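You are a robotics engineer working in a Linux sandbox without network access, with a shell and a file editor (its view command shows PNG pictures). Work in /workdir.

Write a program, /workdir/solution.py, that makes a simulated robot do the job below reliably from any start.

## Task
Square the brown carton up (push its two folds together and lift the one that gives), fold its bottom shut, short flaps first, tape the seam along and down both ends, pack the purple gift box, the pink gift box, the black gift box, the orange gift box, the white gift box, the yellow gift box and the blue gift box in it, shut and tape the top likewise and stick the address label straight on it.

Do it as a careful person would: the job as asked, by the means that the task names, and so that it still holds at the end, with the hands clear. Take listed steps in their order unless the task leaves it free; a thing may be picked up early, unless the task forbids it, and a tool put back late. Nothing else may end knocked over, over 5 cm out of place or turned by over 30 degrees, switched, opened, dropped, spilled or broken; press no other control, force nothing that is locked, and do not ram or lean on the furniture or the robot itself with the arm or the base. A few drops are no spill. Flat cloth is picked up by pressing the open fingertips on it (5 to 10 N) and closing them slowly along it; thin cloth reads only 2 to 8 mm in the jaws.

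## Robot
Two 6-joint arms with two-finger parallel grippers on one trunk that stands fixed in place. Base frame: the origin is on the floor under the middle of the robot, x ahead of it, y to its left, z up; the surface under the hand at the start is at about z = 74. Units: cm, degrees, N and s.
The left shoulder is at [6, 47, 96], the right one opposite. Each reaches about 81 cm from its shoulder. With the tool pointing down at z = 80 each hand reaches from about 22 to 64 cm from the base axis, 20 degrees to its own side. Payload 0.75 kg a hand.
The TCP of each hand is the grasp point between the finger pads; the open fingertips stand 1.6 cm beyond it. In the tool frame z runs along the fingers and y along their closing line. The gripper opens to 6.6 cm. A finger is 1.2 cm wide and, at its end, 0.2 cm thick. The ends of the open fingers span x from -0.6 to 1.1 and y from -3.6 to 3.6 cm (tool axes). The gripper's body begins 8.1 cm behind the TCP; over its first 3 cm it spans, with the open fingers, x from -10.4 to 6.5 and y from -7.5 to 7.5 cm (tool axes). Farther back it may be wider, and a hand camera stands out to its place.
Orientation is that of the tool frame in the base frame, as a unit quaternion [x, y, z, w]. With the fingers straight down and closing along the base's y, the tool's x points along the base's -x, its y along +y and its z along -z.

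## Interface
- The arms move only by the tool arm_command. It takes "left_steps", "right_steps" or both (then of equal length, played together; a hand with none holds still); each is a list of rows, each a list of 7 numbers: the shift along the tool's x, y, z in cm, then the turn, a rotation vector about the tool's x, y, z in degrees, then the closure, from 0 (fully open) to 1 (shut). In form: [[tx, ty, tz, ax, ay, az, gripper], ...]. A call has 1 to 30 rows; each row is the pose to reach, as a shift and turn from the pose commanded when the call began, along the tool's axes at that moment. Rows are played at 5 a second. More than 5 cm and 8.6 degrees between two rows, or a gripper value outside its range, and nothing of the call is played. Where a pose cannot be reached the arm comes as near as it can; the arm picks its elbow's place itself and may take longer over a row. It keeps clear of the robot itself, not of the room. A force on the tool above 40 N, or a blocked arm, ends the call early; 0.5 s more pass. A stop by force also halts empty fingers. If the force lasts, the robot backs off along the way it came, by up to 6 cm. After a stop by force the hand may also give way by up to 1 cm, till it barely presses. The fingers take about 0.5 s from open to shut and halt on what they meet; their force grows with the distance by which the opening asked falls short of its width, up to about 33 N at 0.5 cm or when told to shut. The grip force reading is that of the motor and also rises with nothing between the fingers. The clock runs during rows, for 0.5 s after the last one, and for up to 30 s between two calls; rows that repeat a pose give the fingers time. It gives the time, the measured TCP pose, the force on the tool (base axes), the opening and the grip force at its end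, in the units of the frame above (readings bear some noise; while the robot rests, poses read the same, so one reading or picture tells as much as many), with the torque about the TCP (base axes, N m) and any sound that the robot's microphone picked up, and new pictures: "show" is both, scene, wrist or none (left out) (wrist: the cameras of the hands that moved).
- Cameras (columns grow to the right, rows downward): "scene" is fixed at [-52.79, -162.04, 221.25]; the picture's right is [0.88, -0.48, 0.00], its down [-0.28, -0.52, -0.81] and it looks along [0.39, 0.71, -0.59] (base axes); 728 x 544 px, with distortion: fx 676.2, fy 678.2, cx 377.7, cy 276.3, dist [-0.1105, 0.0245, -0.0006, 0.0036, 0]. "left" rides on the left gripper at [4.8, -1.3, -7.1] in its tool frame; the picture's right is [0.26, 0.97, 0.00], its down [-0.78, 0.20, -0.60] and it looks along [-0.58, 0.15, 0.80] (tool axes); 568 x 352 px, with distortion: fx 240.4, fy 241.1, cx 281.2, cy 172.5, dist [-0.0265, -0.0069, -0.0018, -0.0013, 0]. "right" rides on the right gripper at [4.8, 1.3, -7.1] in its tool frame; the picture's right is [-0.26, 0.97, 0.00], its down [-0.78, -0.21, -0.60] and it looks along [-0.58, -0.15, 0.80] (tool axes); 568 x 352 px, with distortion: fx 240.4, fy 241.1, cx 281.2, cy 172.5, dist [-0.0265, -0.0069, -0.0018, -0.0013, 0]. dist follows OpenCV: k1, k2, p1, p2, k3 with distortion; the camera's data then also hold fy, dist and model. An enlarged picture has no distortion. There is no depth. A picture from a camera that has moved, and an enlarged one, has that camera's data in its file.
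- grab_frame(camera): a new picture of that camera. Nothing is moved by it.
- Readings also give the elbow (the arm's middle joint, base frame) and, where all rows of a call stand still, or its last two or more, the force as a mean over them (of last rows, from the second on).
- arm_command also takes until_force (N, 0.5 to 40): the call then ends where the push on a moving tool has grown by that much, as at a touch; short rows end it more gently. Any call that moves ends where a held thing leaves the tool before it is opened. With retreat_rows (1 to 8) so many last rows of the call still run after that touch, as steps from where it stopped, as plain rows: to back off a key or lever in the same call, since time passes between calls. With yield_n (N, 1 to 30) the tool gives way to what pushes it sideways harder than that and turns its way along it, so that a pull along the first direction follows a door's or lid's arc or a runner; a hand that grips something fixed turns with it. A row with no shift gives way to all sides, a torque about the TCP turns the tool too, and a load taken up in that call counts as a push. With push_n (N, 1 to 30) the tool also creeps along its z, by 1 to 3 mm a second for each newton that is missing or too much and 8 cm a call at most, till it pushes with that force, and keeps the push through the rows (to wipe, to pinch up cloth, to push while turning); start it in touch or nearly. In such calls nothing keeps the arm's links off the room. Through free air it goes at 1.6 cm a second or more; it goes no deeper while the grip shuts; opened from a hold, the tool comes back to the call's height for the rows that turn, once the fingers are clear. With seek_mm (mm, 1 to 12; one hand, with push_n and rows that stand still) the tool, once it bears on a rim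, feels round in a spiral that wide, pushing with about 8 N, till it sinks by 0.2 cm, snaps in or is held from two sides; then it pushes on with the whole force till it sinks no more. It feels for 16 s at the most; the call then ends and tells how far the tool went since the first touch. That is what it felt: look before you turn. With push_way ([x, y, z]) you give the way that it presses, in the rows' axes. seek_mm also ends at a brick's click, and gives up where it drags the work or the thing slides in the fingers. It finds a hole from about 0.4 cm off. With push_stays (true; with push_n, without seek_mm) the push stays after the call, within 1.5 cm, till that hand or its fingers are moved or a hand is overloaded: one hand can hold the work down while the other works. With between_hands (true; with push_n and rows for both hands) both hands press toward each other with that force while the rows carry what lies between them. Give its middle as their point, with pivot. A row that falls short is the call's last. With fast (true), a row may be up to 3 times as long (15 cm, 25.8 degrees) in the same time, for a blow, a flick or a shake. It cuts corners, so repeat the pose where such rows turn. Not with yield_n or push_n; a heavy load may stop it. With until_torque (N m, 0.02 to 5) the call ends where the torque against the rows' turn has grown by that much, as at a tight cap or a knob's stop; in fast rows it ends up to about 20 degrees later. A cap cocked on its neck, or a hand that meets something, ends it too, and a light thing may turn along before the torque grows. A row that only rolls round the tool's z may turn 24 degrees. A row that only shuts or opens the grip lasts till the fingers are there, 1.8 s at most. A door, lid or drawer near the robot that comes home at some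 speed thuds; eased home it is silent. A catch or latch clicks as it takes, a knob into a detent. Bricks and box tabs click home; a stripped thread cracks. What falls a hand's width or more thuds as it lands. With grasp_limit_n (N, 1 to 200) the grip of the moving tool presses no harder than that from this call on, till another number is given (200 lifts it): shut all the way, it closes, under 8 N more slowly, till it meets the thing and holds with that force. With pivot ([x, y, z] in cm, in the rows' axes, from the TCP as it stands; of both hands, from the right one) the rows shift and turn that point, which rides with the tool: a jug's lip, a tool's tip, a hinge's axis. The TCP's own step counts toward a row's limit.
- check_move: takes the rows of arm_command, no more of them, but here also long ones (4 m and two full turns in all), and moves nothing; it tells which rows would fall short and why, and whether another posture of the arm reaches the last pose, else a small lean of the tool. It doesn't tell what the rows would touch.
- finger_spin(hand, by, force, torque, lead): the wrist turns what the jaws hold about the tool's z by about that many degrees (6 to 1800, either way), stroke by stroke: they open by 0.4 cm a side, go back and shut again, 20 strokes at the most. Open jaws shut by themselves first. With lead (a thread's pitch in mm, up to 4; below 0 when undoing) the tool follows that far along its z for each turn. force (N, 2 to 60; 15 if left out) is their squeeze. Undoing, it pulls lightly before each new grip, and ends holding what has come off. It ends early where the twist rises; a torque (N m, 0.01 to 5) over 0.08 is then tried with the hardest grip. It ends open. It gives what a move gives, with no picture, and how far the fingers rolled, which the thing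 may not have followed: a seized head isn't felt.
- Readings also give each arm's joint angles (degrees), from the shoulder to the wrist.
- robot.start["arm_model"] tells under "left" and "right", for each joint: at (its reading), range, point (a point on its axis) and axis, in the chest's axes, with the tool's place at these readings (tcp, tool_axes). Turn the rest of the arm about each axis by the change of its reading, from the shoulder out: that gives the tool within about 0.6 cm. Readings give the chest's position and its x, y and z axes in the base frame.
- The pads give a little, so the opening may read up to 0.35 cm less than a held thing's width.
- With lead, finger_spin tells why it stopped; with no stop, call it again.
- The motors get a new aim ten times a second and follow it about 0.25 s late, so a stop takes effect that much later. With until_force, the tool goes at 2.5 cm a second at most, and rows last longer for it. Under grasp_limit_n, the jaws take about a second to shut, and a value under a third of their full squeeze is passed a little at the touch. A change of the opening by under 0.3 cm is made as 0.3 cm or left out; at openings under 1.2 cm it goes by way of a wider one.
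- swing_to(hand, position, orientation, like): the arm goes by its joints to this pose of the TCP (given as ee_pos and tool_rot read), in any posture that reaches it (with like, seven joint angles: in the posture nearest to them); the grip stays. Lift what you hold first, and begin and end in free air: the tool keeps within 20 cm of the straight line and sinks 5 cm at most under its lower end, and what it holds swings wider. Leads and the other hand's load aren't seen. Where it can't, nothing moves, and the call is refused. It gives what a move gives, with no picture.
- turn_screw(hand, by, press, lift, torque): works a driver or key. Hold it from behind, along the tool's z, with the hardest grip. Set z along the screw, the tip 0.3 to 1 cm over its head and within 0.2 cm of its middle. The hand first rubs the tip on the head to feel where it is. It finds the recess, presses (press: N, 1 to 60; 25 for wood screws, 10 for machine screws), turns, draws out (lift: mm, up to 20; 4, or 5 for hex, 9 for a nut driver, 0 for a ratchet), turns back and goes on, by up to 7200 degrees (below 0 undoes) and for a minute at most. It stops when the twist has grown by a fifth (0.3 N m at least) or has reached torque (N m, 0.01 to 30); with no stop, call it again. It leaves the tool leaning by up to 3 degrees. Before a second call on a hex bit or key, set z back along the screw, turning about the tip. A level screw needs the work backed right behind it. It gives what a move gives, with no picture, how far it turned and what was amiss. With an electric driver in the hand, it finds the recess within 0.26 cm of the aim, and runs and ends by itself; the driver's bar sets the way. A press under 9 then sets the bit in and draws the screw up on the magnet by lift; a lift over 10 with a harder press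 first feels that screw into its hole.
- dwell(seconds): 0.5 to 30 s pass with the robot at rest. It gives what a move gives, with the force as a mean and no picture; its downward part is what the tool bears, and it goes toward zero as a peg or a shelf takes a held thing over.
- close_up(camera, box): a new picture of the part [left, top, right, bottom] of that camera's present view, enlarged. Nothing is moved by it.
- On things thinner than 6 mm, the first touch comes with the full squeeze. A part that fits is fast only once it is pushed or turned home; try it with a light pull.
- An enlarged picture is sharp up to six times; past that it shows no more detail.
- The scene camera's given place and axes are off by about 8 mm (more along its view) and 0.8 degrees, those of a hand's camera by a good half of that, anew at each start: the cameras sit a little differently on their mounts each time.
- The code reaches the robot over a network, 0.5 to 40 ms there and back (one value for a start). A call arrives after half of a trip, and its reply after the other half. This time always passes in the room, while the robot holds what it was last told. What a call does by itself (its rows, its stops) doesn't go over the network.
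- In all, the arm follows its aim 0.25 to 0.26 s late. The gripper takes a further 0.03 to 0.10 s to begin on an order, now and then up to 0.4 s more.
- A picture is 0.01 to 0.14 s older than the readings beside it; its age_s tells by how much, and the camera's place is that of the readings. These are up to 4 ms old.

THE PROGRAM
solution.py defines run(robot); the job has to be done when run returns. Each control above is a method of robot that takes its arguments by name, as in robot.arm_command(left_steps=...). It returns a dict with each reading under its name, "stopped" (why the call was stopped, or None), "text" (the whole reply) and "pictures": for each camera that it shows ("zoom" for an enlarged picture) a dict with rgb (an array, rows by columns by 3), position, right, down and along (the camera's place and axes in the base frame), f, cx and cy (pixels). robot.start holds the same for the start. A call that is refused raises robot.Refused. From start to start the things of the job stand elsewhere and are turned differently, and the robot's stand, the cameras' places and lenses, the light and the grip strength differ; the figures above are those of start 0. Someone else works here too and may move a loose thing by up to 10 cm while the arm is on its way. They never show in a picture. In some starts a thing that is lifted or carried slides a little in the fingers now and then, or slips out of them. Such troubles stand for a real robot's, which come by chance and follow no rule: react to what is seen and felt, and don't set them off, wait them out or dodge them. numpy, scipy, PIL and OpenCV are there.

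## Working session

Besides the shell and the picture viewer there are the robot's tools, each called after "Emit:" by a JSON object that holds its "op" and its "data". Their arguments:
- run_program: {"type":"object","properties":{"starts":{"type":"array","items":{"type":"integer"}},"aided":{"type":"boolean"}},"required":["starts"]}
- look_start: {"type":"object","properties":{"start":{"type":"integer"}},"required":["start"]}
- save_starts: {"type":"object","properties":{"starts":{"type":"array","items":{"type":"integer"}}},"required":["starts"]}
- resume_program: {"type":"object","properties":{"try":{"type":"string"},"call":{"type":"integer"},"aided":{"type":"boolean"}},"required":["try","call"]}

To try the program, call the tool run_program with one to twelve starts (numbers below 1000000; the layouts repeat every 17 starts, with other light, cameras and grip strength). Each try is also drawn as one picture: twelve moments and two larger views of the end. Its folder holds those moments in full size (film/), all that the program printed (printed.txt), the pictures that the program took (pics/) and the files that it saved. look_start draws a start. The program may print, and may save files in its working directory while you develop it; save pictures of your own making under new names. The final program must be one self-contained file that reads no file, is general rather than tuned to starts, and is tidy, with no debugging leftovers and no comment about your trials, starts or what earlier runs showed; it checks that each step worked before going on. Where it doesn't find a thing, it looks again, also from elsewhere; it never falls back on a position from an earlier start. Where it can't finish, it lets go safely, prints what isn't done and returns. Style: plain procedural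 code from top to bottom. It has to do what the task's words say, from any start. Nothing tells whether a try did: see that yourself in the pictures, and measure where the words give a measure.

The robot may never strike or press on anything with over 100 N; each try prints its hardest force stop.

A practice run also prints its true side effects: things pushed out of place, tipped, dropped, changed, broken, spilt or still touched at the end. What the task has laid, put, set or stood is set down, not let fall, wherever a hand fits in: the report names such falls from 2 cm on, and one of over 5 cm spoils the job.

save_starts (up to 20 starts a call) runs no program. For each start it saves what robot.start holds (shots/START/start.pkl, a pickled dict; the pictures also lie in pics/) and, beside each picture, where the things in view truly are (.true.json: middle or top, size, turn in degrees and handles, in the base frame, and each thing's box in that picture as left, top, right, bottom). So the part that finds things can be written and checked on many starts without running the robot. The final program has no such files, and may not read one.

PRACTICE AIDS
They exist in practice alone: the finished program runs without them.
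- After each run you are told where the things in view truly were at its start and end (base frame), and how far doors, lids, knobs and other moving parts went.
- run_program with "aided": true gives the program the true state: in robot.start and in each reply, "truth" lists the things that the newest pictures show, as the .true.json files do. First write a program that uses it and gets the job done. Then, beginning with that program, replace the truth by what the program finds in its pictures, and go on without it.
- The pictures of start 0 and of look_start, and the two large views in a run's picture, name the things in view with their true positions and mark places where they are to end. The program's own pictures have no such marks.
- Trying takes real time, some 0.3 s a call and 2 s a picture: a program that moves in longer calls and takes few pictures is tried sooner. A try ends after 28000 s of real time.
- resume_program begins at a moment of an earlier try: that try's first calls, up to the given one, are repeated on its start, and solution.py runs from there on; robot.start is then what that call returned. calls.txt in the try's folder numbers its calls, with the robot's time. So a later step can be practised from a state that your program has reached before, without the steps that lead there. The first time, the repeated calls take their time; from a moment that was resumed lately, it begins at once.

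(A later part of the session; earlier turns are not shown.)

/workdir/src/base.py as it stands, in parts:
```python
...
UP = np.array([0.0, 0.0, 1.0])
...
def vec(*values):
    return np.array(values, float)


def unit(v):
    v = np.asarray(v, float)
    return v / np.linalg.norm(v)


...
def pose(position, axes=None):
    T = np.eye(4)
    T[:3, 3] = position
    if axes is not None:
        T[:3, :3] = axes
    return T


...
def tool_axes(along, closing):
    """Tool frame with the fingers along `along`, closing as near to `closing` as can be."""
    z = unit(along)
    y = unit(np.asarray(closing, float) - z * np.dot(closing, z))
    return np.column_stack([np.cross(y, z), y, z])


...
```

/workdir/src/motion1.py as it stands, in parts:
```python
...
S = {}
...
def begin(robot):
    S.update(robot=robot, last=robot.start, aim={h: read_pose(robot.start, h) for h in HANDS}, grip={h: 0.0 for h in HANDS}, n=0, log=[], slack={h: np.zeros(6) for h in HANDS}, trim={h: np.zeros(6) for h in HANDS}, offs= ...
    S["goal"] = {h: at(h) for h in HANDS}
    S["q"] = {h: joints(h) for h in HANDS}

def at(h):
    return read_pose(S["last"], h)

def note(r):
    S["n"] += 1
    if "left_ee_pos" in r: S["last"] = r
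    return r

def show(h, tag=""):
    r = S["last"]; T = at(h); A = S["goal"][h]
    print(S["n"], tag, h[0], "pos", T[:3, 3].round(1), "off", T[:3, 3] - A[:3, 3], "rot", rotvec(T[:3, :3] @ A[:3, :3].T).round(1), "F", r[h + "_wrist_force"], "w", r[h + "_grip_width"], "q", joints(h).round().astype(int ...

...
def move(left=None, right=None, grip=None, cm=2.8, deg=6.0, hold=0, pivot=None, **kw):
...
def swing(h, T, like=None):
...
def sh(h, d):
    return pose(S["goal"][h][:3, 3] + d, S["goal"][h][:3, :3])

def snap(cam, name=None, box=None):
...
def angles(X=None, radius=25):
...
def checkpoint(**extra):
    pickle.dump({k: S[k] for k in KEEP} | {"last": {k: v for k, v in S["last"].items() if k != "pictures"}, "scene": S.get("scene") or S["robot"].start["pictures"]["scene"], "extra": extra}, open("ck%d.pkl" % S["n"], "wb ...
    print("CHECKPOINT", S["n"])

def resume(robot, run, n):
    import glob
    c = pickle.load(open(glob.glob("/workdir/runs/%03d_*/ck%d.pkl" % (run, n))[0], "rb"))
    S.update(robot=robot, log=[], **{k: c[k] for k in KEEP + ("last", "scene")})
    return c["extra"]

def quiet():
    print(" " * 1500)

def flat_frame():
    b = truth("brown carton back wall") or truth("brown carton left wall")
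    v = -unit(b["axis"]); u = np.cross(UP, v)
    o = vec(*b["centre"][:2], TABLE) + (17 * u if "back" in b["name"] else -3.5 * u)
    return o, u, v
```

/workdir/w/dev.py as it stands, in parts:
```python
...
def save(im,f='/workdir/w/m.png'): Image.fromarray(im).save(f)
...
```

```bash
cd /workdir; cat w/e3.py; cat w/mos.py; cat mk.sh lp.sh; ls runs/012_start14; cat runs/012_start14/printed.txt | cut -c1-260 | head -80
```

```text
def run(robot):
    begin(robot)
    o, u, v = flat_frame()
    P = lambda a, b, c: o + a * u + b * v + c * UP
    for tl, tr, mode in [(24, 20, "u"), (24, 8, "u"), (12, 24, "u")]:
        dl = -UP * np.cos(np.radians(tl)) - u * np.sin(np.radians(tl)); dr = -UP * np.cos(np.radians(tr)) + u * np.sin(np.radians(tr))
        L = lambda a, c: tip_pose(P(a, -2, c), dl, u)
        R = lambda a, c: tip_pose(P(a, -2, c), dr, u)
        swing("left", L(13.0, 8)); swing("right", R(-30.3, 8)); S["grip"] = {"left": 1, "right": 1}
        move(left=L(13.0, 2), right=R(-30.3, 2))
        move(left=L(13.0, -0.3), right=R(-30.3, -0.3), cm=0.5); show("left"); show("right")
        zl = at("left")[2, 3] - S["goal"]["left"][2, 3] - 0.3; zr = at("right")[2, 3] - S["goal"]["right"][2, 3] - 0.3
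        move(left=L(13.0, zl + 0.1), right=R(-30.3, zr + 0.3), cm=0.5)
        move(left=sh("left", -u * 2.0 - UP * 0.2), right=sh("right", u * 2.7), cm=0.5); show("left"); show("right")
        zoom("l%d" % S["n"], P(12, -2, 1), 6); zoom("r%d" % S["n"], P(-29, -2, 1), 6)
        checkpoint(o=o, u=u, v=v)
        move(right=sh("right", UP * 3), cm=0.5); show("left"); show("right"); angles()
        move(right=sh("right", -UP * 3), cm=0.5)
        move(left=sh("left", u * 2.0), right=sh("right", -u * 2.7), cm=0.5)
        move(left=sh("left", UP * 8), right=sh("right", UP * 8)); angles()
        o, u, v = flat_frame()
    quiet()
import sys
from PIL import Image, ImageDraw
args=sys.argv[1:]
cols=int(args[0]); scale=float(args[1]); files=args[2:]
ims=[Image.open(f).convert('RGB') for f in files]
w=max(i.size[0] for i in ims); h=max(i.size[1] for i in ims)
w,h=int(w*scale),int(h*scale)
rows=(len(ims)+cols-1)//cols
M=Image.new('RGB',(w*cols,h*rows))
for j,(i,f) in enumerate(zip(ims,files)):
    i=i.resize((int(i.size[0]*scale),int(i.size[1]*scale)),Image.LANCZOS)
    ImageDraw.Draw(i).text((3,3),f.split('/')[-1][:-4],fill=(0,255,0))
    M.paste(i,((j%cols)*w,(j//cols)*h))
M.save('/workdir/w/m.png')
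#!/bin/bash
# usage: mk.sh files...
cat "$@" > /workdir/solution.py && python3 -m py_compile /workdir/solution.py && wc -l /workdir/solution.py
#!/bin/bash
d=$(ls -d /workdir/runs/* | tail -1); echo $d; cut -c1-${1:-260} $d/printed.txt | grep -v '^ *$'
calls.txt
ck22.pkl
ck36.pkl
ck8.pkl
film
film.png
l20.pkl
l20.png
l34.pkl
l34.png
l6.pkl
l6.png
pics
printed.txt
r21.pkl
r21.png
r35.pkl
r35.png
r7.pkl
r7.png
s010.pkl
s010.png
s014.pkl
s014.png
s024.pkl
s024.png
s028.pkl
s028.png
s038.pkl
s038.png
s042.pkl
s042.png
solution.py
4  l pos [44.2 16.3 76. ] off [ 0.11 -0.03  0.82] rot [-0.2 -0.4 -0.5] F [-8.6, 8.4, 13.2] w 0.0 q [30 39 97 36 37  2]
4  r pos [ 44.4 -28.   75.6] off [-0.14  0.18  0.36] rot [0.1 0.2 0.1] F [-6.2, -0.4, 6.7] w 0.0 q [ 18  34 107  33  38  -9]
6  l pos [44.6 15.5 76. ] off [0.47 1.19 0.08] rot [ 0.8 -0.   0.8] F [-9.3, 17.3, 8.6] w 0.0 q [32 40 95 33 37  8]
6  r pos [ 45.2 -27.1  75.9] off [ 0.59 -1.66  0.06] rot [-0.9 -0.4 -0.5] F [-6.3, -16.9, 5.0] w 0.0 q [ 19  34 105  30  38  -5]
CHECKPOINT 8
9  l pos [44.7 15.5 76. ] off [0.51 1.18 0.09] rot [ 0.8 -0.   0.8] F [-7.4, 16.8, 8.0] w 0.0 q [32 40 95 33 37  8]
9  r pos [ 45.  -27.   78.5] off [ 0.49 -1.52 -0.4 ] rot [-0.9 -0.1 -0.7] F [0.2, -13.3, -0.7] w 0.0 q [ 19  30 105  28  41  -2]
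    10 C ([46.3, 2.6, 74.9], -89.0, 4); bW 178; i ([41.9, 3.1, 83.6], -89.0, None); lB 0; lW 2; rB 0; rW 2; g ([47.9, -35.5, 76.9], -4.0, 0)
    14 C ([46.3, 2.7, 74.2], -89.0, 0); bW 178; i ([41.8, 2.6, 82.9], -89.0, None); lB 0; lW 2; rB 0; rW 2; g ([47.9, -35.6, 76.9], -4.0, 0)
18  l pos [44.2 16.4 75.9] off [-0.17  0.02  0.78] rot [-0.4  0.1 -0.5] F [-11.1, 10.5, 16.0] w 0.0 q [30 39 97 36 37  2]
18  r pos [ 44.8 -27.7  75.6] off [-0.02  0.1   0.3 ] rot [0.1 0.1 0.3] F [-0.6, 0.0, 7.3] w 0.0 q [ 23  34 103  12  40  13]
20  l pos [44.9 15.5 76.2] off [0.52 1.2  0.32] rot [ 0.5 -0.2  0.6] F [-11.6, 21.8, 13.1] w 0.0 q [31 40 94 34 38  7]
20  r pos [ 45.3 -27.   76. ] off [ 0.56 -1.91  0.13] rot [-1.2 -0.1 -0.4] F [-8.8, -20.9, 8.9] w 0.0 q [ 24  35 101   9  42  17]
CHECKPOINT 22
23  l pos [45.  15.5 76.2] off [0.63 1.17 0.34] rot [ 0.3 -0.2  0.8] F [-8.8, 18.5, 11.8] w 0.0 q [31 40 94 33 38  7]
23  r pos [ 45.1 -26.9  78.3] off [ 0.37 -1.8  -0.61] rot [-1.4  0.5 -0.5] F [-0.9, -13.8, -3.5] w 0.0 q [ 24  32 100   9  46  18]
    24 C ([46.9, 2.6, 74.8], -90.0, 3); bW 178; i ([42.5, 3.1, 83.5], -90.0, None); lB 0; lW 2; rB 0; rW 2; g ([47.9, -35.6, 76.9], -4.0, 0)
    28 C ([46.6, 2.8, 74.2], -90.0, 0); bW 178; i ([42.2, 2.7, 82.8], -90.0, None); lB 0; lW 2; rB 0; rW 2; g ([47.9, -35.6, 76.9], -4.0, 0)
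32  l pos [44.6 16.1 75.9] off [-0.05  0.02  0.59] rot [-0.1 -0.1 -0.4] F [-4.9, 5.3, 10.5] w 0.0 q [35 41 90 14 43 25]
32  r pos [ 44.9 -28.2  75.6] off [-0.15 -0.02  0.39] rot [0.  0.3 0.1] F [-10.3, -4.2, 11.7] w 0.0 q [ 15  35 107  39  39 -16]
34  l pos [45.2 15.3 76.1] off [0.49 1.17 0.34] rot [ 0.9 -0.   0.5] F [-11.0, 19.8, 10.9] w 0.0 q [35 42 86 13 46 28]
34  r pos [ 45.6 -27.1  75.8] off [ 0.5  -1.62  0.  ] rot [-0.7 -0.2 -0.8] F [-7.3, -16.9, 7.3] w 0.0 q [ 17  35 105  37  39 -12]
CHECKPOINT 36
37  l pos [45.3 15.3 76.1] off [0.6  1.18 0.36] rot [ 0.9 -0.1  0.5] F [-9.1, 17.9, 10.1] w 0.0 q [35 42 86 13 46 28]
37  r pos [ 45.5 -27.   78.4] off [ 0.45 -1.52 -0.5 ] rot [-1.2 -0.1 -0.7] F [1.7, -12.3, -3.7] w 0.0 q [ 17  31 105  34  42  -8]
    38 C ([47.1, 2.6, 74.9], -90.0, 3); bW 178; i ([42.7, 3.2, 83.6], -90.0, None); lB 0; lW 2; rB 0; rW 2; g ([48.5, -36.0, 76.9], -4.0, 0)
    42 C ([46.9, 2.7, 74.2], -90.0, 0); bW 178; i ([42.4, 2.7, 82.8], -90.0, None); lB 0; lW 2; rB 0; rW 2; g ([48.5, -36.0, 76.9], -4.0, 0)
                                                                                                                                                                                                                                                                    
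```

```bash
cd /workdir; python3 w/mos.py 2 0.8 runs/012_start14/l6.png runs/012_start14/r7.png runs/012_start14/s010.png runs/012_start14/r35.png
```

```text
(no output)
```

View /workdir/w/m.png

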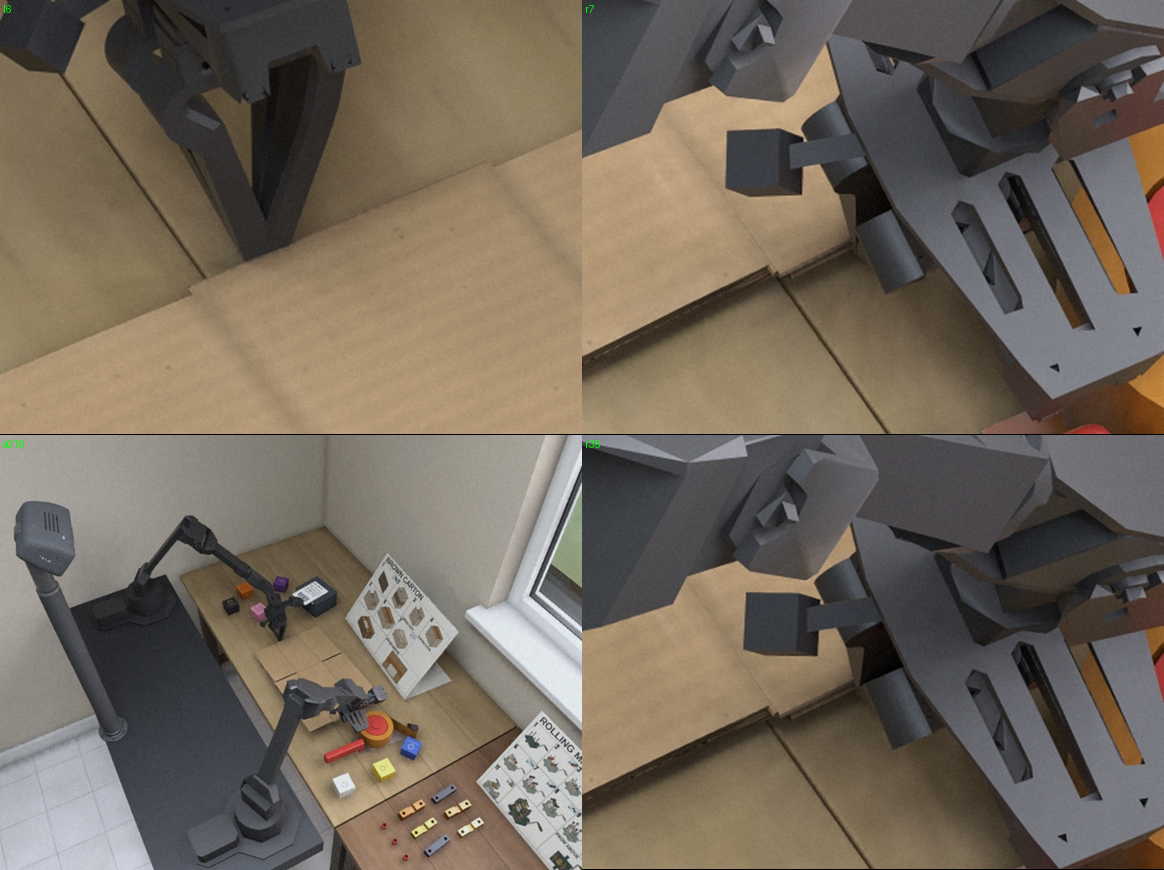

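```bash
cd /workdir; cat >> src/motion1.py <<'EOF'

def put(point, world, R):
    """Tool pose with axes R that brings this point of the tool to that place."""
    return pose(np.asarray(world, float) - R @ np.asarray(point, float), R)

def lean(direction, degrees):
    return -UP * np.cos(np.radians(degrees)) + unit(direction) * np.sin(np.radians(degrees))

TIP = vec(0.25, 0, 1.6)
EOF
cat > w/e6.py <<'EOF'

def run(robot):
    begin(robot)
    o, u, v = flat_frame()
    P = lambda a, b, c: o + a * u + b * v + c * UP
    RL = tool_axes(lean(-u, 20), v)
    L = lambda a, b, c: put(TIP, P(a, b, c), RL)
    RR = tool_axes(lean(v, 17), -v)
    R = lambda b, c: put((0.25, 3.3, 1.6), P(-17, b, c), RR)
    swing("left", L(-1, 0, 8)); swing("right", R(-15.3, 8)); S["grip"] = {"left": 0.0, "right": 0}
    move(left=L(-1, 0, 2.5), right=R(-15.3, 2))
    move(left=L(-1, 0, 0.4), right=R(-15.3, -0.3), cm=0.5); show("left"); show("right")
    zr = at("right")[2, 3] - S["goal"]["right"][2, 3] - 0.3
    move(right=R(-15.3, zr + 0.5), cm=0.5); show("right"); snap("right", "a")
    checkpoint(o=o, u=u, v=v, zr=zr)
    move(right=R(-13.4, zr + 0.5), cm=0.5); show("right"); snap("right", "b"); angles()
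    arc = lambda a: R(-5.05 - 8.35 * np.cos(np.radians(a)), zr + 0.5 + 8.35 * np.sin(np.radians(a)))
    for a0 in (0, 20, 40, 60):
        move(right=[arc(a) for a in range(a0 + 4, a0 + 21, 4)]); show("right"); angles(P(-12, -5, 3), 18)
        checkpoint(o=o, u=u, v=v, zr=zr)
    move(right=sh("right", -v * 4)); move(right=sh("right", UP * 6)); angles(P(-12, -5, 3), 18)
    note(robot.dwell(seconds=10)); angles(P(-12, -5, 3), 18)
    quiet()
EOF
./mk.sh src/base.py src/motion1.py w/e6.py
```

```text
324 /workdir/solution.py
```

Emit:
{"op": "run_program", "data": {"starts": [14], "aided": true}}

```text
start 14: the program ran to its end; ended at 29 s after 22 calls; force stops 0; side effects: order carton left is still touched; picture: runs/013_start14/film.png
truly, at the start (base frame, cm): brown carton middle [45.9, 2.7, 74.2], turned -89.0 degrees; purple gift box middle [57.8, 40.5, 75.9], turned -136.0 degrees; brown carton inside top [41.4, 2.6, 82.8], turned -89.0 degrees; pink gift box middle [43.4, 30.6, 75.9], turned -79.0 degrees; black gift box middle [35.3, 38.9, 75.9], turned 1.0 degrees; orange gift box middle [43.5, 44.0, 75.9], turned 94.0 degrees; white gift box middle [33.1, -46.1, 75.9], turned 173.0 degrees; yellow gift box middle [46.2, -47.7, 75.9], turned 86.0 degrees; blue gift box middle [57.9, -45.5, 75.9], turned 121.0 degrees; address label middle [62.5, 25.3, 81.5], turned -79.0 degrees; brown carton left bottom flap middle [36.9, 6.1, 74.9], turned to 0.0 degrees (shut 90.0, open 0.0); brown carton back bottom flap middle [36.8, -14.4, 75.2], turned to 0.0 degrees (shut 90.0, open 0.0); brown carton left wall middle [45.9, 6.2, 74.9], turned to 2.0 degrees (shut 90.0, open 0.0); brown carton right bottom flap middle [37.2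, -17.9, 74.5], turned to -0.0 degrees (shut 90.0, open 0.0); brown carton front bottom flap middle [36.5, 2.5, 74.2], turned to 0.0 degrees (shut 90.0, open 0.0); brown carton back wall middle [46.2, -14.3, 75.2], turned to 178.0 degrees (shut 90.0, open 0.0)
truly, at the end (base frame, cm): brown carton middle [46.1, 2.3, 74.2], turned -89.0 degrees; purple gift box middle [57.8, 40.5, 75.9], turned -136.0 degrees; brown carton inside top [41.6, 2.3, 82.8], turned -89.0 degrees; pink gift box middle [43.4, 30.6, 75.9], turned -79.0 degrees; black gift box middle [35.3, 38.9, 75.9], turned 1.0 degrees; orange gift box middle [43.5, 44.0, 75.9], turned 94.0 degrees; white gift box middle [33.1, -46.1, 75.9], turned 173.0 degrees; yellow gift box middle [46.2, -47.7, 75.9], turned 86.0 degrees; blue gift box middle [57.9, -45.5, 75.9], turned 121.0 degrees; address label middle [62.5, 25.3, 81.5], turned -79.0 degrees; brown carton left wall middle [46.0, 5.9, 74.9], turned to 2.0 degrees (shut 90.0, open 0.0); brown carton front bottom flap middle [36.7, 2.2, 74.2], turned to 0.0 degrees (shut 90.0, open 0.0); brown carton front top flap middle [55.5, 2.5, 74.2], turned to 0.0 degrees (shut 90.0, open 0.0); brown carton left bottom flap middle [37.0, 5.7, 74.9], turned to 0.0 degrees (shut 90.0, open 0.0); brown carton left top flap middle [55.0, 6.0, 74.9], turned to 0.0 degrees (shut 90.0, open 0.0); brown carton back wall middle [46.3, -14.6, 75.2], turned to 178.0 degrees (shut 90.0, open 0.0)
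truly, parts that move: brown carton left bottom flap turns from 90 (shut) to 0 (open) degrees: 0 at the start, 0 to 0 on the way, 0 at the end; brown carton back bottom flap turns from 90 (shut) to 0 (open) degrees: 0 at the start, 0 to 0 on the way, 0 at the end; brown carton left wall turns from 90 (shut) to 0 (open) degrees: 2 at the start, 2 to 2 on the way, 2 at the end; brown carton right bottom flap turns from 90 (shut) to 0 (open) degrees: -0 at the start, -0 to -0 on the way, -0 at the end; brown carton front bottom flap turns from 90 (shut) to 0 (open) degrees: 0 at the start, 0 to 0 on the way, 0 at the end; brown carton back wall turns from 90 (shut) to 0 (open) degrees: 178 at the start, 178 to 178 on the way, 178 at the end; brown carton front top flap turns from 90 (shut) to 0 (open) degrees: 0 at the start, 0 to 0 on the way, 0 at the end; brown carton left top flap turns from 90 (shut) to 0 (open) degrees: 0 at the start, 0 to 0 on the way, 0 at the end
 11
12  r pos [ 37.3 -14.1  82.2] off [-0.1   0.04 -0.14] rot [-0.1  0.1  0.3] F [-0.3, -0.7, -4.1] w 6.59 q [ 52  26 104 -20  42 -25]
    13 C ([46.0, 2.4, 74.2], -89.0, 0); bB 0; fB 0; fT 0; i ([41.6, 2.4, 82.8], -89.0, None); lB 0; lW 2; rB 0
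CHECKPOINT 13
14  r pos [ 39.6 -14.1  84.2] off [-0.05  0.06 -0.01] rot [ 0.  -0.2  0.3] F [-3.9, -3.9, -0.7] w 6.59 q [ 50  26  99 -18  45 -29]
    15 C ([46.0, 2.4, 74.2], -89.0, 0); bB 0; fB 0; fT 0; i ([41.6, 2.4, 82.8], -89.0, None); lB 0; lT 0; lW 2
CHECKPOINT 15
16  r pos [ 42.4 -14.   85.3] off [-0.01  0.07  0.08] rot [ 0.4 -0.1  0.2] F [-4.7, -4.5, 0.1] w 6.59 q [ 47  27  94 -16  48 -34]
    17 C ([46.0, 2.4, 74.2], -89.0, 0); bW 178; fB 0; fT 0; i ([41.6, 2.4, 82.8], -89.0, None); lB 0; lT 0; lW 2
CHECKPOINT 17
    20 C ([46.0, 2.4, 74.2], -89.0, 0); bW 178; fB 0; fT 0; i ([41.6, 2.3, 82.8], -89.0, None); lB 0; lT 0; lW 2
    22 C ([46.1, 2.3, 74.2], -89.0, 0); bW 178; fB 0; fT 0; i ([41.6, 2.3, 82.8], -89.0, None); lB 0; lT 0; lW 2
```

```bash
cd /workdir; ./lp.sh | head -12; python3 w/mos.py 2 0.8 runs/013_start14/{a,b,s011,s013}.png
```

```text
/workdir/runs/013_start14
4  l pos [46.2  1.7 77.6] off [ 0.2  -0.32  1.6 ] rot [-0.7 -0.7  0.1] F [-3.8, 6.2, 12.1] w 6.59 q [ 44  55  59  18  52 -55]
4  r pos [ 33.6 -14.2  76.5] off [-0.04 -0.02  0.33] rot [0.1 0.  0.2] F [-1.8, -0.5, 9.0] w 6.59 q [ 56  30 111 -27  32 -12]
5  r pos [ 33.4 -14.4  76.8] off [-0.2  -0.18 -0.24] rot [-0.2  0.5  0.1] F [0.9, 2.0, -3.1] w 6.59 q [ 56  30 111 -26  33 -13]
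CHECKPOINT 6
7  r pos [ 35.4 -14.1  77.1] off [-0.06  0.05  0.09] rot [ 0.3 -0.2  0.1] F [-3.4, -4.2, 1.5] w 6.59 q [ 54  31 108 -25  33 -16]
    9 C ([46.0, 2.5, 74.2], -89.0, 0); bB 0; fB 0; fT 0; i ([41.6, 2.4, 82.8], -89.0, None); lB 0; lW 2; rB 0
10  r pos [ 35.9 -14.1  79.8] off [-0.06  0.01 -0.12] rot [-0.1  0.1  0.1] F [-0.1, -0.2, -4.0] w 6.59 q [ 54  28 106 -22  38 -20]
    11 C ([46.0, 2.5, 74.2], -89.0, 0); bB 0; fB 0; fT 0; i ([41.6, 2.4, 82.8], -89.0, None); lB 0; lW 2; rB 0
CHECKPOINT 11
12  r pos [ 37.3 -14.1  82.2] off [-0.1   0.04 -0.14] rot [-0.1  0.1  0.3] F [-0.3, -0.7, -4.1] w 6.59 q [ 52  26 104 -20  42 -25]
    13 C ([46.0, 2.4, 74.2], -89.0, 0); bB 0; fB 0; fT 0; i ([41.6, 2.4, 82.8], -89.0, None); lB 0; lW 2; rB 0
```

View /workdir/w/m.png

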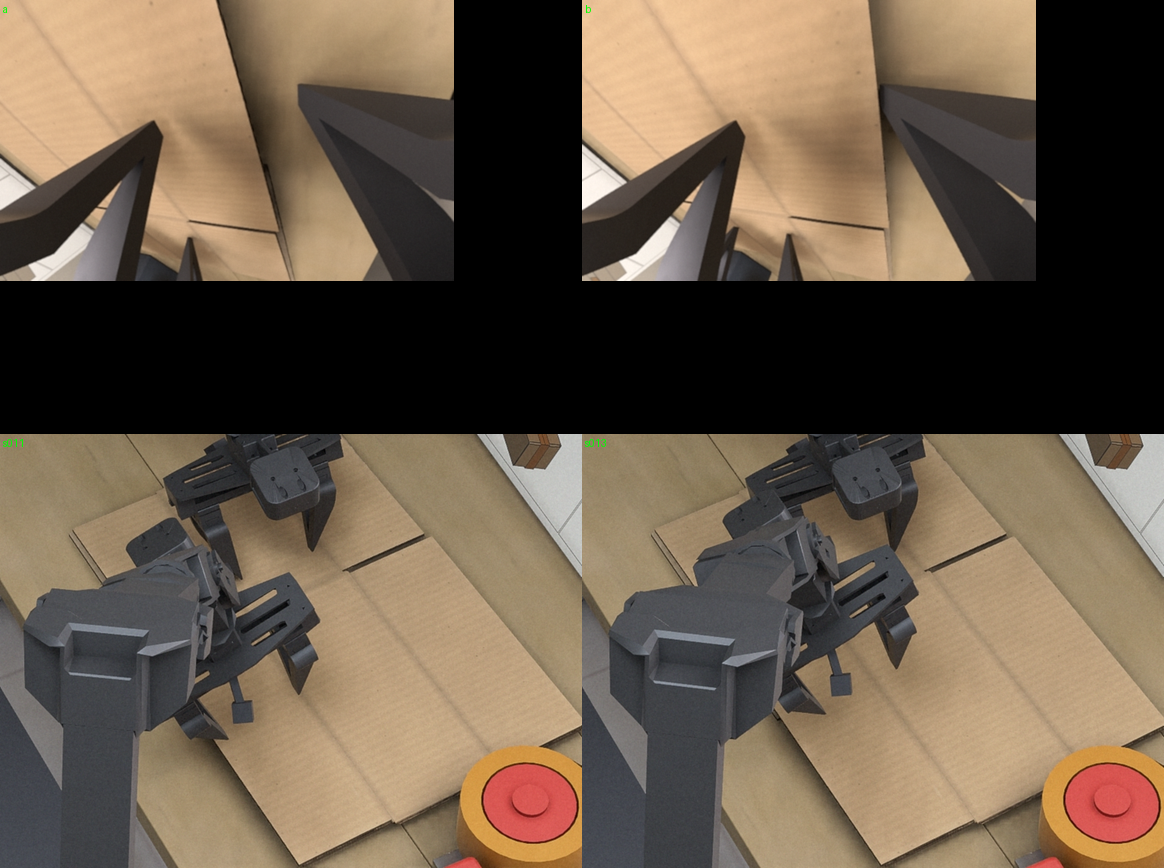

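```bash
cd /workdir; cat > w/e6.py <<'EOF'

def run(robot):
    e = resume(robot, 13, 6); o, u, v, zr = e["o"], e["u"], e["v"], e["zr"]
    P = lambda a, b, c: o + a * u + b * v + c * UP
    RR = tool_axes(lean(v, 17), -v)
    R = lambda b, c: put((0.25, 3.3, 1.6), P(-17, b, c), RR)
    move(right=R(-12.4, zr + 0.3), cm=0.5); show("right"); snap("right", "b")
    arc = lambda a: R(-4.4 - 8.0 * np.cos(np.radians(a)), zr + 0.3 + 8.0 * np.sin(np.radians(a)))
    for a0 in (0, 20, 40, 60):
        move(right=[arc(a) for a in range(a0 + 4, a0 + 21, 4)]); show("right"); angles(P(-12, -5, 3), 18)
        checkpoint(o=o, u=u, v=v, zr=zr)
    move(right=sh("right", -v * 4)); move(right=sh("right", UP * 6)); angles(P(-12, -5, 3), 18)
    note(robot.dwell(seconds=10)); angles(P(-12, -5, 3), 18)
    quiet()
EOF
./mk.sh src/base.py src/motion1.py w/e6.py
```

```text
315 /workdir/solution.py
```

Emit:
{"op": "resume_program", "data": {"try": "013_start14", "call": 6, "aided": true}}

```text
start 14: the program ran to its end; ended at 29 s after 15 calls; force stops 0; side effects: order carton left is still touched; picture: runs/014_start14/film.png
truly, at the start (base frame, cm): brown carton middle [45.9, 2.7, 74.2], turned -89.0 degrees; purple gift box middle [57.8, 40.5, 75.9], turned -136.0 degrees; brown carton inside top [41.4, 2.6, 82.8], turned -89.0 degrees; pink gift box middle [43.4, 30.6, 75.9], turned -79.0 degrees; black gift box middle [35.3, 38.9, 75.9], turned 1.0 degrees; orange gift box middle [43.5, 44.0, 75.9], turned 94.0 degrees; white gift box middle [33.1, -46.1, 75.9], turned 173.0 degrees; yellow gift box middle [46.2, -47.7, 75.9], turned 86.0 degrees; blue gift box middle [57.9, -45.5, 75.9], turned 121.0 degrees; address label middle [62.5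, 25.3, 81.5], turned -79.0 degrees; brown carton left bottom flap middle [36.9, 6.1, 74.9], turned to 0.0 degrees (shut 90.0, open 0.0); brown carton back bottom flap middle [36.8, -14.4, 75.2], turned to 0.0 degrees (shut 90.0, open 0.0); brown carton left wall middle [45.9, 6.2, 74.9], turned to 2.0 degrees (shut 90.0, open 0.0); brown carton right bottom flap middle [37.2, -17.9, 74.5], turned to -0.0 degrees (shut 90.0, open 0.0); brown carton front bottom flap middle [36.5, 2.5, 74.2], turned to 0.0 degrees (shut 90.0, open 0.0); brown carton back wall middle [46.2, -14.3, 75.2], turned to 178.0 degrees (shut 90.0, open 0.0)
truly, at the end (base frame, cm): brown carton middle [46.4, 2.4, 74.2], turned -87.0 degrees; purple gift box middle [57.8, 40.5, 75.9], turned -136.0 degrees; brown carton inside top [41.9, 2.2, 82.8], turned -87.0 degrees; pink gift box middle [43.4, 30.6, 75.9], turned -79.0 degrees; black gift box middle [35.3, 38.9, 75.9], turned 1.0 degrees; orange gift box middle [43.5, 44.0, 75.9], turned 94.0 degrees; white gift box middle [33.1, -46.1, 75.9], turned 173.0 degrees; yellow gift box middle [46.2, -47.7, 75.9], turned 86.0 degrees; blue gift box middle [57.9, -45.5, 75.9], turned 121.0 degrees; address label middle [62.5, 25.3, 81.5], turned -79.0 degrees; brown carton left wall middle [46.2, 5.9, 74.9], turned to 2.0 degrees (shut 90.0, open 0.0); brown carton front bottom flap middle [37.0, 2.0, 74.2], turned to 0.0 degrees (shut 90.0, open 0.0); brown carton front top flap middle [55.7, 2.9, 74.2], turned to 0.0 degrees (shut 90.0, open 0.0); brown carton left bottom flap middle [37.2, 5.5, 74.9], turned to 0.0 degrees (shut 90.0, open 0.0); brown carton left top flap middle [55.2, 6.4, 74.9], turned to 0.0 degrees (shut 90.0, open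 0.0); brown carton back wall middle [47.2, -14.5, 75.2], turned to 178.0 degrees (shut 90.0, open 0.0)
truly, parts that move: brown carton left bottom flap turns from 90 (shut) to 0 (open) degrees: 0 at the start, 0 to 0 on the way, 0 at the end; brown carton back bottom flap turns from 90 (shut) to 0 (open) degrees: 0 at the start, -9.4 to 0.4 on the way, 0.1 at the end; brown carton left wall turns from 90 (shut) to 0 (open) degrees: 2 at the start, 2 to 2 on the way, 2 at the end; brown carton right bottom flap turns from 90 (shut) to 0 (open) degrees: -0 at the start, -0.1 to -0 on the way, -0.1 at the end; brown carton front bottom flap turns from 90 (shut) to 0 (open) degrees: 0 at the start, 0 to 0 on the way, 0 at the end; brown carton back wall turns from 90 (shut) to 0 (open) degrees: 178 at the start, 178 to 178 on the way, 178 at the end; brown carton front top flap turns from 90 (shut) to 0 (open) degrees: 0 at the start, 0 to 0 on the way, 0 at the end; brown carton left top flap turns from 90 (shut) to 0 (open) degrees: 0 at the start, 0 to 0 on the way, 0 at the end
ECKPOINT 10
11  r pos [ 38.3 -14.2  81.8] off [-0.07 -0.07 -0.14] rot [0.1 0.1 0. ] F [-0.6, 0.1, -2.4] w 6.59 q [ 51  27 102 -20  41 -26]
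    12 C ([46.4, 2.5, 74.2], -87.0, 0); bB 0; fB 0; fT 0; i ([41.9, 2.3, 82.8], -87.0, None); lB 0; lW 2; rB 0
CHECKPOINT 12
13  r pos [ 40.4 -14.1  83.7] off [-0.11  0.02 -0.08] rot [0.1 0.  0.2] F [-3.1, -3.7, -0.7] w 6.59 q [ 49  27  98 -18  45 -30]
    14 C ([46.4, 2.5, 74.2], -87.0, 0); bB 0; fB 0; fT 0; i ([41.9, 2.3, 82.8], -87.0, None); lB 0; lT 0; lW 2
CHECKPOINT 14
15  r pos [ 43.1 -14.   84.8] off [-0.04  0.03  0.08] rot [-0.1 -0.1 -0.1] F [-3.8, -5.1, -0.2] w 6.59 q [ 46  29  92 -17  48 -34]
    16 C ([46.4, 2.5, 74.2], -87.0, 0); bW 178; fB 0; fT 0; i ([41.9, 2.2, 82.8], -87.0, None); lB 0; lT 0; lW 2
CHECKPOINT 16
    19 C ([46.4, 2.5, 74.2], -87.0, 0); bB 0; fB 0; fT 0; i ([41.9, 2.2, 82.8], -87.0, None); lB 0; lT 0; lW 2
    21 C ([46.4, 2.4, 74.2], -87.0, 0); bW 178; fB 0; fT 0; i ([41.9, 2.2, 82.8], -87.0, None); lB 0; lT 0; lW 2
```

```bash
cd /workdir; ./lp.sh | head -5; ls runs/014_start14 runs/014_start14/film; python3 - <<'EOF'
from PIL import Image
a=Image.open('/workdir/runs/014_start14/b.png').crop((300,60,460,200)).resize((640,560),Image.BICUBIC)
b=Image.open('/workdir/runs/013_start14/s013.png').crop((400,100,560,240)).resize((640,560),Image.BICUBIC)
M=Image.new('RGB',(1280,560));M.paste(a,(0,0));M.paste(b,(640,0));M.save('/workdir/w/m.png')
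EOF
```

```text
/workdir/runs/014_start14
7  r pos [ 36.1 -14.2  76.8] off [-0.4  -0.02 -0.04] rot [-0.1  0.2  0.5] F [-6.5, -5.9, 1.7] w 6.59 q [ 53  32 106 -25  34 -18]
9  r pos [ 36.4 -14.3  78.8] off [-0.56 -0.16 -0.78] rot [-0.7  0.8  0.3] F [-3.2, -0.1, -7.6] w 6.59 q [ 53  30 106 -22  38 -21]
    10 C ([46.4, 2.5, 74.2], -87.0, 0); bB -9; fB 0; fT 0; i ([41.9, 2.3, 82.8], -87.0, None); lB 0; lW 2; rB 0
CHECKPOINT 10
runs/014_start14:
b.pkl
b.png
calls.txt
ck10.pkl
ck12.pkl
ck14.pkl
ck16.pkl
film
film.png
pics
printed.txt
s010.pkl
s010.png
s012.pkl
s012.png
s014.pkl
s014.png
s016.pkl
s016.png
s019.pkl
s019.png
s021.pkl
s021.png
solution.py

runs/014_start14/film:
00_0s.png
01_0s.png
02_6s.png
03_6s.png
04_12s.png
05_12s.png
06_19s.png
07_19s.png
08_29s.png
09_29s.png
10_29s.png
11_29s.png
```

View /workdir/w/m.png

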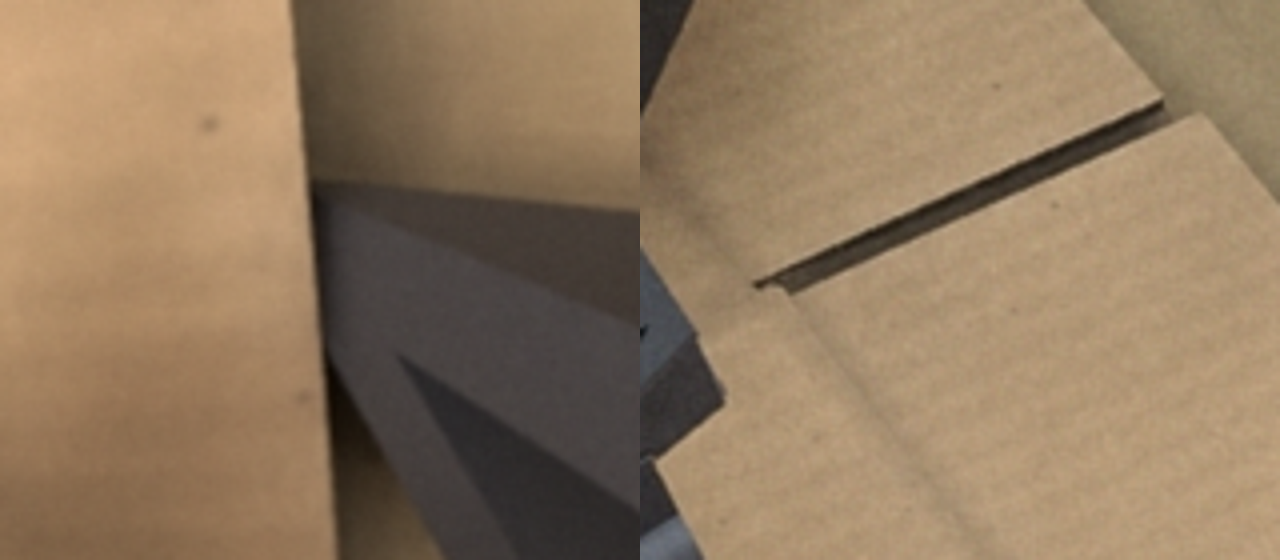

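```bash
cd /workdir; cat > w/e6.py <<'EOF'

def run(robot):
    begin(robot)
    o, u, v = flat_frame()
    P = lambda a, b, c: o + a * u + b * v + c * UP
    RL = tool_axes(lean(-u, 5), v)
    L = lambda a, b, c: put(TIP, P(a, b, c), RL)
    RR = tool_axes(lean(v, 42), -v)
    R = lambda b, c, a=-14: put((0.25, 3.3, 1.6), P(a, b, c), RR)
    swing("left", L(11.6, 0, 8)); swing("right", R(-15.8, 8)); S["grip"] = {"left": 0.0, "right": 0}
    move(left=L(11.6, 0, 2.5), right=R(-15.8, 2))
    move(left=L(11.6, 0, 0.0), right=R(-15.8, -0.3), cm=0.5); show("left"); show("right"); snap("left", "l")
    zr = at("right")[2, 3] - S["goal"]["right"][2, 3] - 0.3
    move(right=R(-15.8, zr + 0.55), cm=0.5); show("right")
    checkpoint(o=o, u=u, v=v, zr=zr)
    move(right=R(-12.3, zr + 0.55), cm=0.5); show("right"); snap("right", "b"); angles()
    checkpoint(o=o, u=u, v=v, zr=zr)
    for th in (8, 14, 20, 30, 40):
        move(right=R(-12.1, zr + 17 * np.sin(np.radians(th)), 3 - 17 * np.cos(np.radians(th))), cm=0.7); show("right"); angles(P(-8, -5, 3), 18)
        checkpoint(o=o, u=u, v=v, zr=zr)
    move(right=sh("right", -v * 4)); angles(P(-12, -5, 3), 18)
    quiet()
EOF
./mk.sh src/base.py src/motion1.py w/e6.py
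```

```text
323 /workdir/solution.py
```

Emit:
{"op": "run_program", "data": {"starts": [14], "aided": true}}

```text
start 14: the program ran to its end; ended at 19 s after 21 calls; force stops 0; side effects: order carton left is still touched; picture: runs/015_start14/film.png
truly, at the start (base frame, cm): brown carton middle [45.9, 2.7, 74.2], turned -89.0 degrees; purple gift box middle [57.8, 40.5, 75.9], turned -136.0 degrees; brown carton inside top [41.4, 2.6, 82.8], turned -89.0 degrees; pink gift box middle [43.4, 30.6, 75.9], turned -79.0 degrees; black gift box middle [35.3, 38.9, 75.9], turned 1.0 degrees; orange gift box middle [43.5, 44.0, 75.9], turned 94.0 degrees; white gift box middle [33.1, -46.1, 75.9], turned 173.0 degrees; yellow gift box middle [46.2, -47.7, 75.9], turned 86.0 degrees; blue gift box middle [57.9, -45.5, 75.9], turned 121.0 degrees; address label middle [62.5, 25.3, 81.5], turned -79.0 degrees; brown carton left bottom flap middle [36.9, 6.1, 74.9], turned to 0.0 degrees (shut 90.0, open 0.0); brown carton back bottom flap middle [36.8, -14.4, 75.2], turned to 0.0 degrees (shut 90.0, open 0.0); brown carton left wall middle [45.9, 6.2, 74.9], turned to 2.0 degrees (shut 90.0, open 0.0); brown carton right bottom flap middle [37.2, -17.9, 74.5], turned to -0.0 degrees (shut 90.0, open 0.0); brown carton front bottom flap middle [36.5, 2.5, 74.2], turned to 0.0 degrees (shut 90.0, open 0.0); brown carton back wall middle [46.2, -14.3, 75.2], turned to 178.0 degrees (shut 90.0, open 0.0)
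truly, at the end (base frame, cm): brown carton middle [46.6, 2.6, 74.2], turned -87.0 degrees; purple gift box middle [57.8, 40.5, 75.9], turned -136.0 degrees; brown carton inside top [42.1, 2.3, 82.8], turned -87.0 degrees; pink gift box middle [43.4, 30.6, 75.9], turned -79.0 degrees; black gift box middle [35.3, 38.9, 75.9], turned 1.0 degrees; orange gift box middle [43.5, 44.0, 75.9], turned 94.0 degrees; white gift box middle [33.1, -46.1, 75.9], turned 173.0 degrees; yellow gift box middle [46.2, -47.7, 75.9], turned 86.0 degrees; blue gift box middle [57.9, -45.5, 75.9], turned 121.0 degrees; address label middle [62.5, 25.3, 81.5], turned -79.0 degrees; brown carton left wall middle [46.4, 6.1, 74.8], turned to 2.0 degrees (shut 90.0, open 0.0); brown carton left top flap middle [55.4, 6.5, 74.8], turned to 0.1 degrees (shut 90.0, open 0.0); brown carton left bottom flap middle [37.4, 5.6, 74.8], turned to 0.1 degrees (shut 90.0, open 0.0); brown carton front top flap middle [56.0, 3.0, 74.2], turned to 0.0 degrees (shut 90.0, open 0.0); brown carton front bottom flap middle [37.2, 2.1, 74.2], turned to 0.0 degrees (shut 90.0, open 0.0); brown carton back bottom flap middle [38.1, -14.9, 75.2], turned to -0.1 degrees (shut 90.0, open 0.0)
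truly, parts that move: brown carton left bottom flap turns from 90 (shut) to 0 (open) degrees: 0 at the start, 0 to 0.1 on the way, 0.1 at the end; brown carton back bottom flap turns from 90 (shut) to 0 (open) degrees: 0 at the start, -4.1 to 0 on the way, -0.1 at the end; brown carton left wall turns from 90 (shut) to 0 (open) degrees: 2 at the start, 2 to 3.4 on the way, 2 at the end; brown carton right bottom flap turns from 90 (shut) to 0 (open) degrees: -0 at the start, -0 to -0 on the way, -0 at the end; brown carton front bottom flap turns from 90 (shut) to 0 (open) degrees: 0 at the start, 0 to 0 on the way, 0 at the end; brown carton back wall turns from 90 (shut) to 0 (open) degrees: 178 at the start, 176.6 to 178 on the way, 176.7 at the end; brown carton left top flap turns from 90 (shut) to 0 (open) degrees: 0 at the start, 0 to 0.1 on the way, 0.1 at the end; brown carton front top flap turns from 90 (shut) to 0 (open) degrees: 0 at the start, 0 to 0 on the way, 0 at the end
 13 C ([46.4, 2.7, 75.2], -88.0, 5); bB -3; bW 176; i ([41.9, 3.2, 83.8], -88.0, None); lB 0; lT 0; lW 3; rB 0
CHECKPOINT 13
14  r pos [ 35.3 -10.3  82.9] off [-0.15 -0.15 -0.48] rot [-0.8  0.4 -0.2] F [-0.7, -1.6, -5.5] w 6.59 q [ 66  28 108 -62  44  22]
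    15 C ([46.5, 2.8, 76.0], -87.0, 9); bB -4; bW 176; i ([42.0, 3.9, 84.6], -87.0, None); lB 0; lT 0; lW 3; rB 0
CHECKPOINT 15
16  r pos [35.5 -8.8 86. ] off [ 0.04  0.03 -0.12] rot [-0.2 -0.  -0.1] F [1.3, -0.3, -3.7] w 6.59 q [ 67  26 104 -57  47  16]
    17 C ([46.6, 2.6, 74.2], -87.0, 0); bB 0; fB 0; fT 0; i ([42.1, 2.3, 82.8], -87.0, None); lB 0; lT 0; lW 2
CHECKPOINT 17
18  r pos [35.4 -7.3 88.3] off [-0.05 -0.11 -0.2 ] rot [-0.4  0.1  0. ] F [0.8, -0.2, -3.9] w 6.59 q [ 68  26 100 -53  51  11]
    19 C ([46.6, 2.6, 74.2], -87.0, 0); bB 0; fB 0; fT 0; i ([42.1, 2.3, 82.8], -87.0, None); lB 0; lT 0; lW 2
CHECKPOINT 19
    21 C ([46.6, 2.6, 74.2], -87.0, 0); bB 0; fB 0; fT 0; i ([42.1, 2.3, 82.8], -87.0, None); lB 0; lT 0; lW 2
```

```bash
cd /workdir; ./lp.sh; d=$(ls -d runs/* | tail -1); python3 w/mos.py 3 0.55 $d/l.png $d/b.png $d/s01[2468].png
```

```text
/workdir/runs/015_start14
4  l pos [46.1 14.1 76.6] off [ 0.16 -0.11  1.03] rot [-0.4 -0.4 -0.2] F [-2.3, 4.1, 13.9] w 6.59 q [ 38  45  78   5  53 -55]
4  r pos [ 31.8 -11.1  77.6] off [0.03 0.11 0.5 ] rot [ 0.1 -0.4  0.3] F [-6.9, -8.8, 12.4] w 6.56 q [ 71  34 114 -72  42  40]
6  r pos [ 31.6 -11.2  78. ] off [-0.1  -0.05 -0.1 ] rot [-0.3  0.1  0.5] F [0.4, 3.4, -4.3] w 6.59 q [ 71  33 114 -71  42  39]
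CHECKPOINT 6
7  r pos [ 35.  -11.1  78.2] off [-0.24  0.03  0.01] rot [-0.   0.1  0.5] F [-3.2, -5.2, 1.7] w 6.59 q [ 66  34 111 -72  40  35]
    9 C ([46.2, 2.6, 74.2], -88.0, 0); bB 0; bW 178; i ([41.8, 2.5, 82.8], -88.0, None); lB 0; lT 0; lW 2; rB 0
CHECKPOINT 9
10  r pos [ 35.2 -11.1  79.4] off [-0.28 -0.14 -0.53] rot [-0.7  0.4  0.2] F [-2.0, -0.7, -4.2] w 6.59 q [ 66  32 110 -68  41  31]
    11 C ([46.3, 2.6, 74.4], -88.0, 1); bB -3; bW 176; i ([41.9, 2.6, 83.1], -88.0, None); lB 0; lT 0; lW 3; rB 0
CHECKPOINT 11
12  r pos [ 35.3 -10.9  81.1] off [-0.14 -0.22 -0.6 ] rot [-0.8  0.5 -0.1] F [-0.9, -3.2, -5.6] w 6.59 q [ 66  30 110 -65  42  26]
    13 C ([46.4, 2.7, 75.2], -88.0, 5); bB -3; bW 176; i ([41.9, 3.2, 83.8], -88.0, None); lB 0; lT 0; lW 3; rB 0
CHECKPOINT 13
14  r pos [ 35.3 -10.3  82.9] off [-0.15 -0.15 -0.48] rot [-0.8  0.4 -0.2] F [-0.7, -1.6, -5.5] w 6.59 q [ 66  28 108 -62  44  22]
    15 C ([46.5, 2.8, 76.0], -87.0, 9); bB -4; bW 176; i ([42.0, 3.9, 84.6], -87.0, None); lB 0; lT 0; lW 3; rB 0
CHECKPOINT 15
16  r pos [35.5 -8.8 86. ] off [ 0.04  0.03 -0.12] rot [-0.2 -0.  -0.1] F [1.3, -0.3, -3.7] w 6.59 q [ 67  26 104 -57  47  16]
    17 C ([46.6, 2.6, 74.2], -87.0, 0); bB 0; fB 0; fT 0; i ([42.1, 2.3, 82.8], -87.0, None); lB 0; lT 0; lW 2
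CHECKPOINT 17
18  r pos [35.4 -7.3 88.3] off [-0.05 -0.11 -0.2 ] rot [-0.4  0.1  0. ] F [0.8, -0.2, -3.9] w 6.59 q [ 68  26 100 -53  51  11]
    19 C ([46.6, 2.6, 74.2], -87.0, 0); bB 0; fB 0; fT 0; i ([42.1, 2.3, 82.8], -87.0, None); lB 0; lT 0; lW 2
CHECKPOINT 19
    21 C ([46.6, 2.6, 74.2], -87.0, 0); bB 0; fB 0; fT 0; i ([42.1, 2.3, 82.8], -87.0, None); lB 0; lT 0; lW 2Traceback (most recent call last):
  File "/workdir/w/mos.py", line 5, in <module>
    ims=[Image.open(f).convert('RGB') for f in files]
         ~~~~~~~~~~^^^
    fp = builtins.open(filename, "rb")
FileNotFoundError: [Errno 2] No such file or directory: 'runs/015_start14/s01[2468].png'
```

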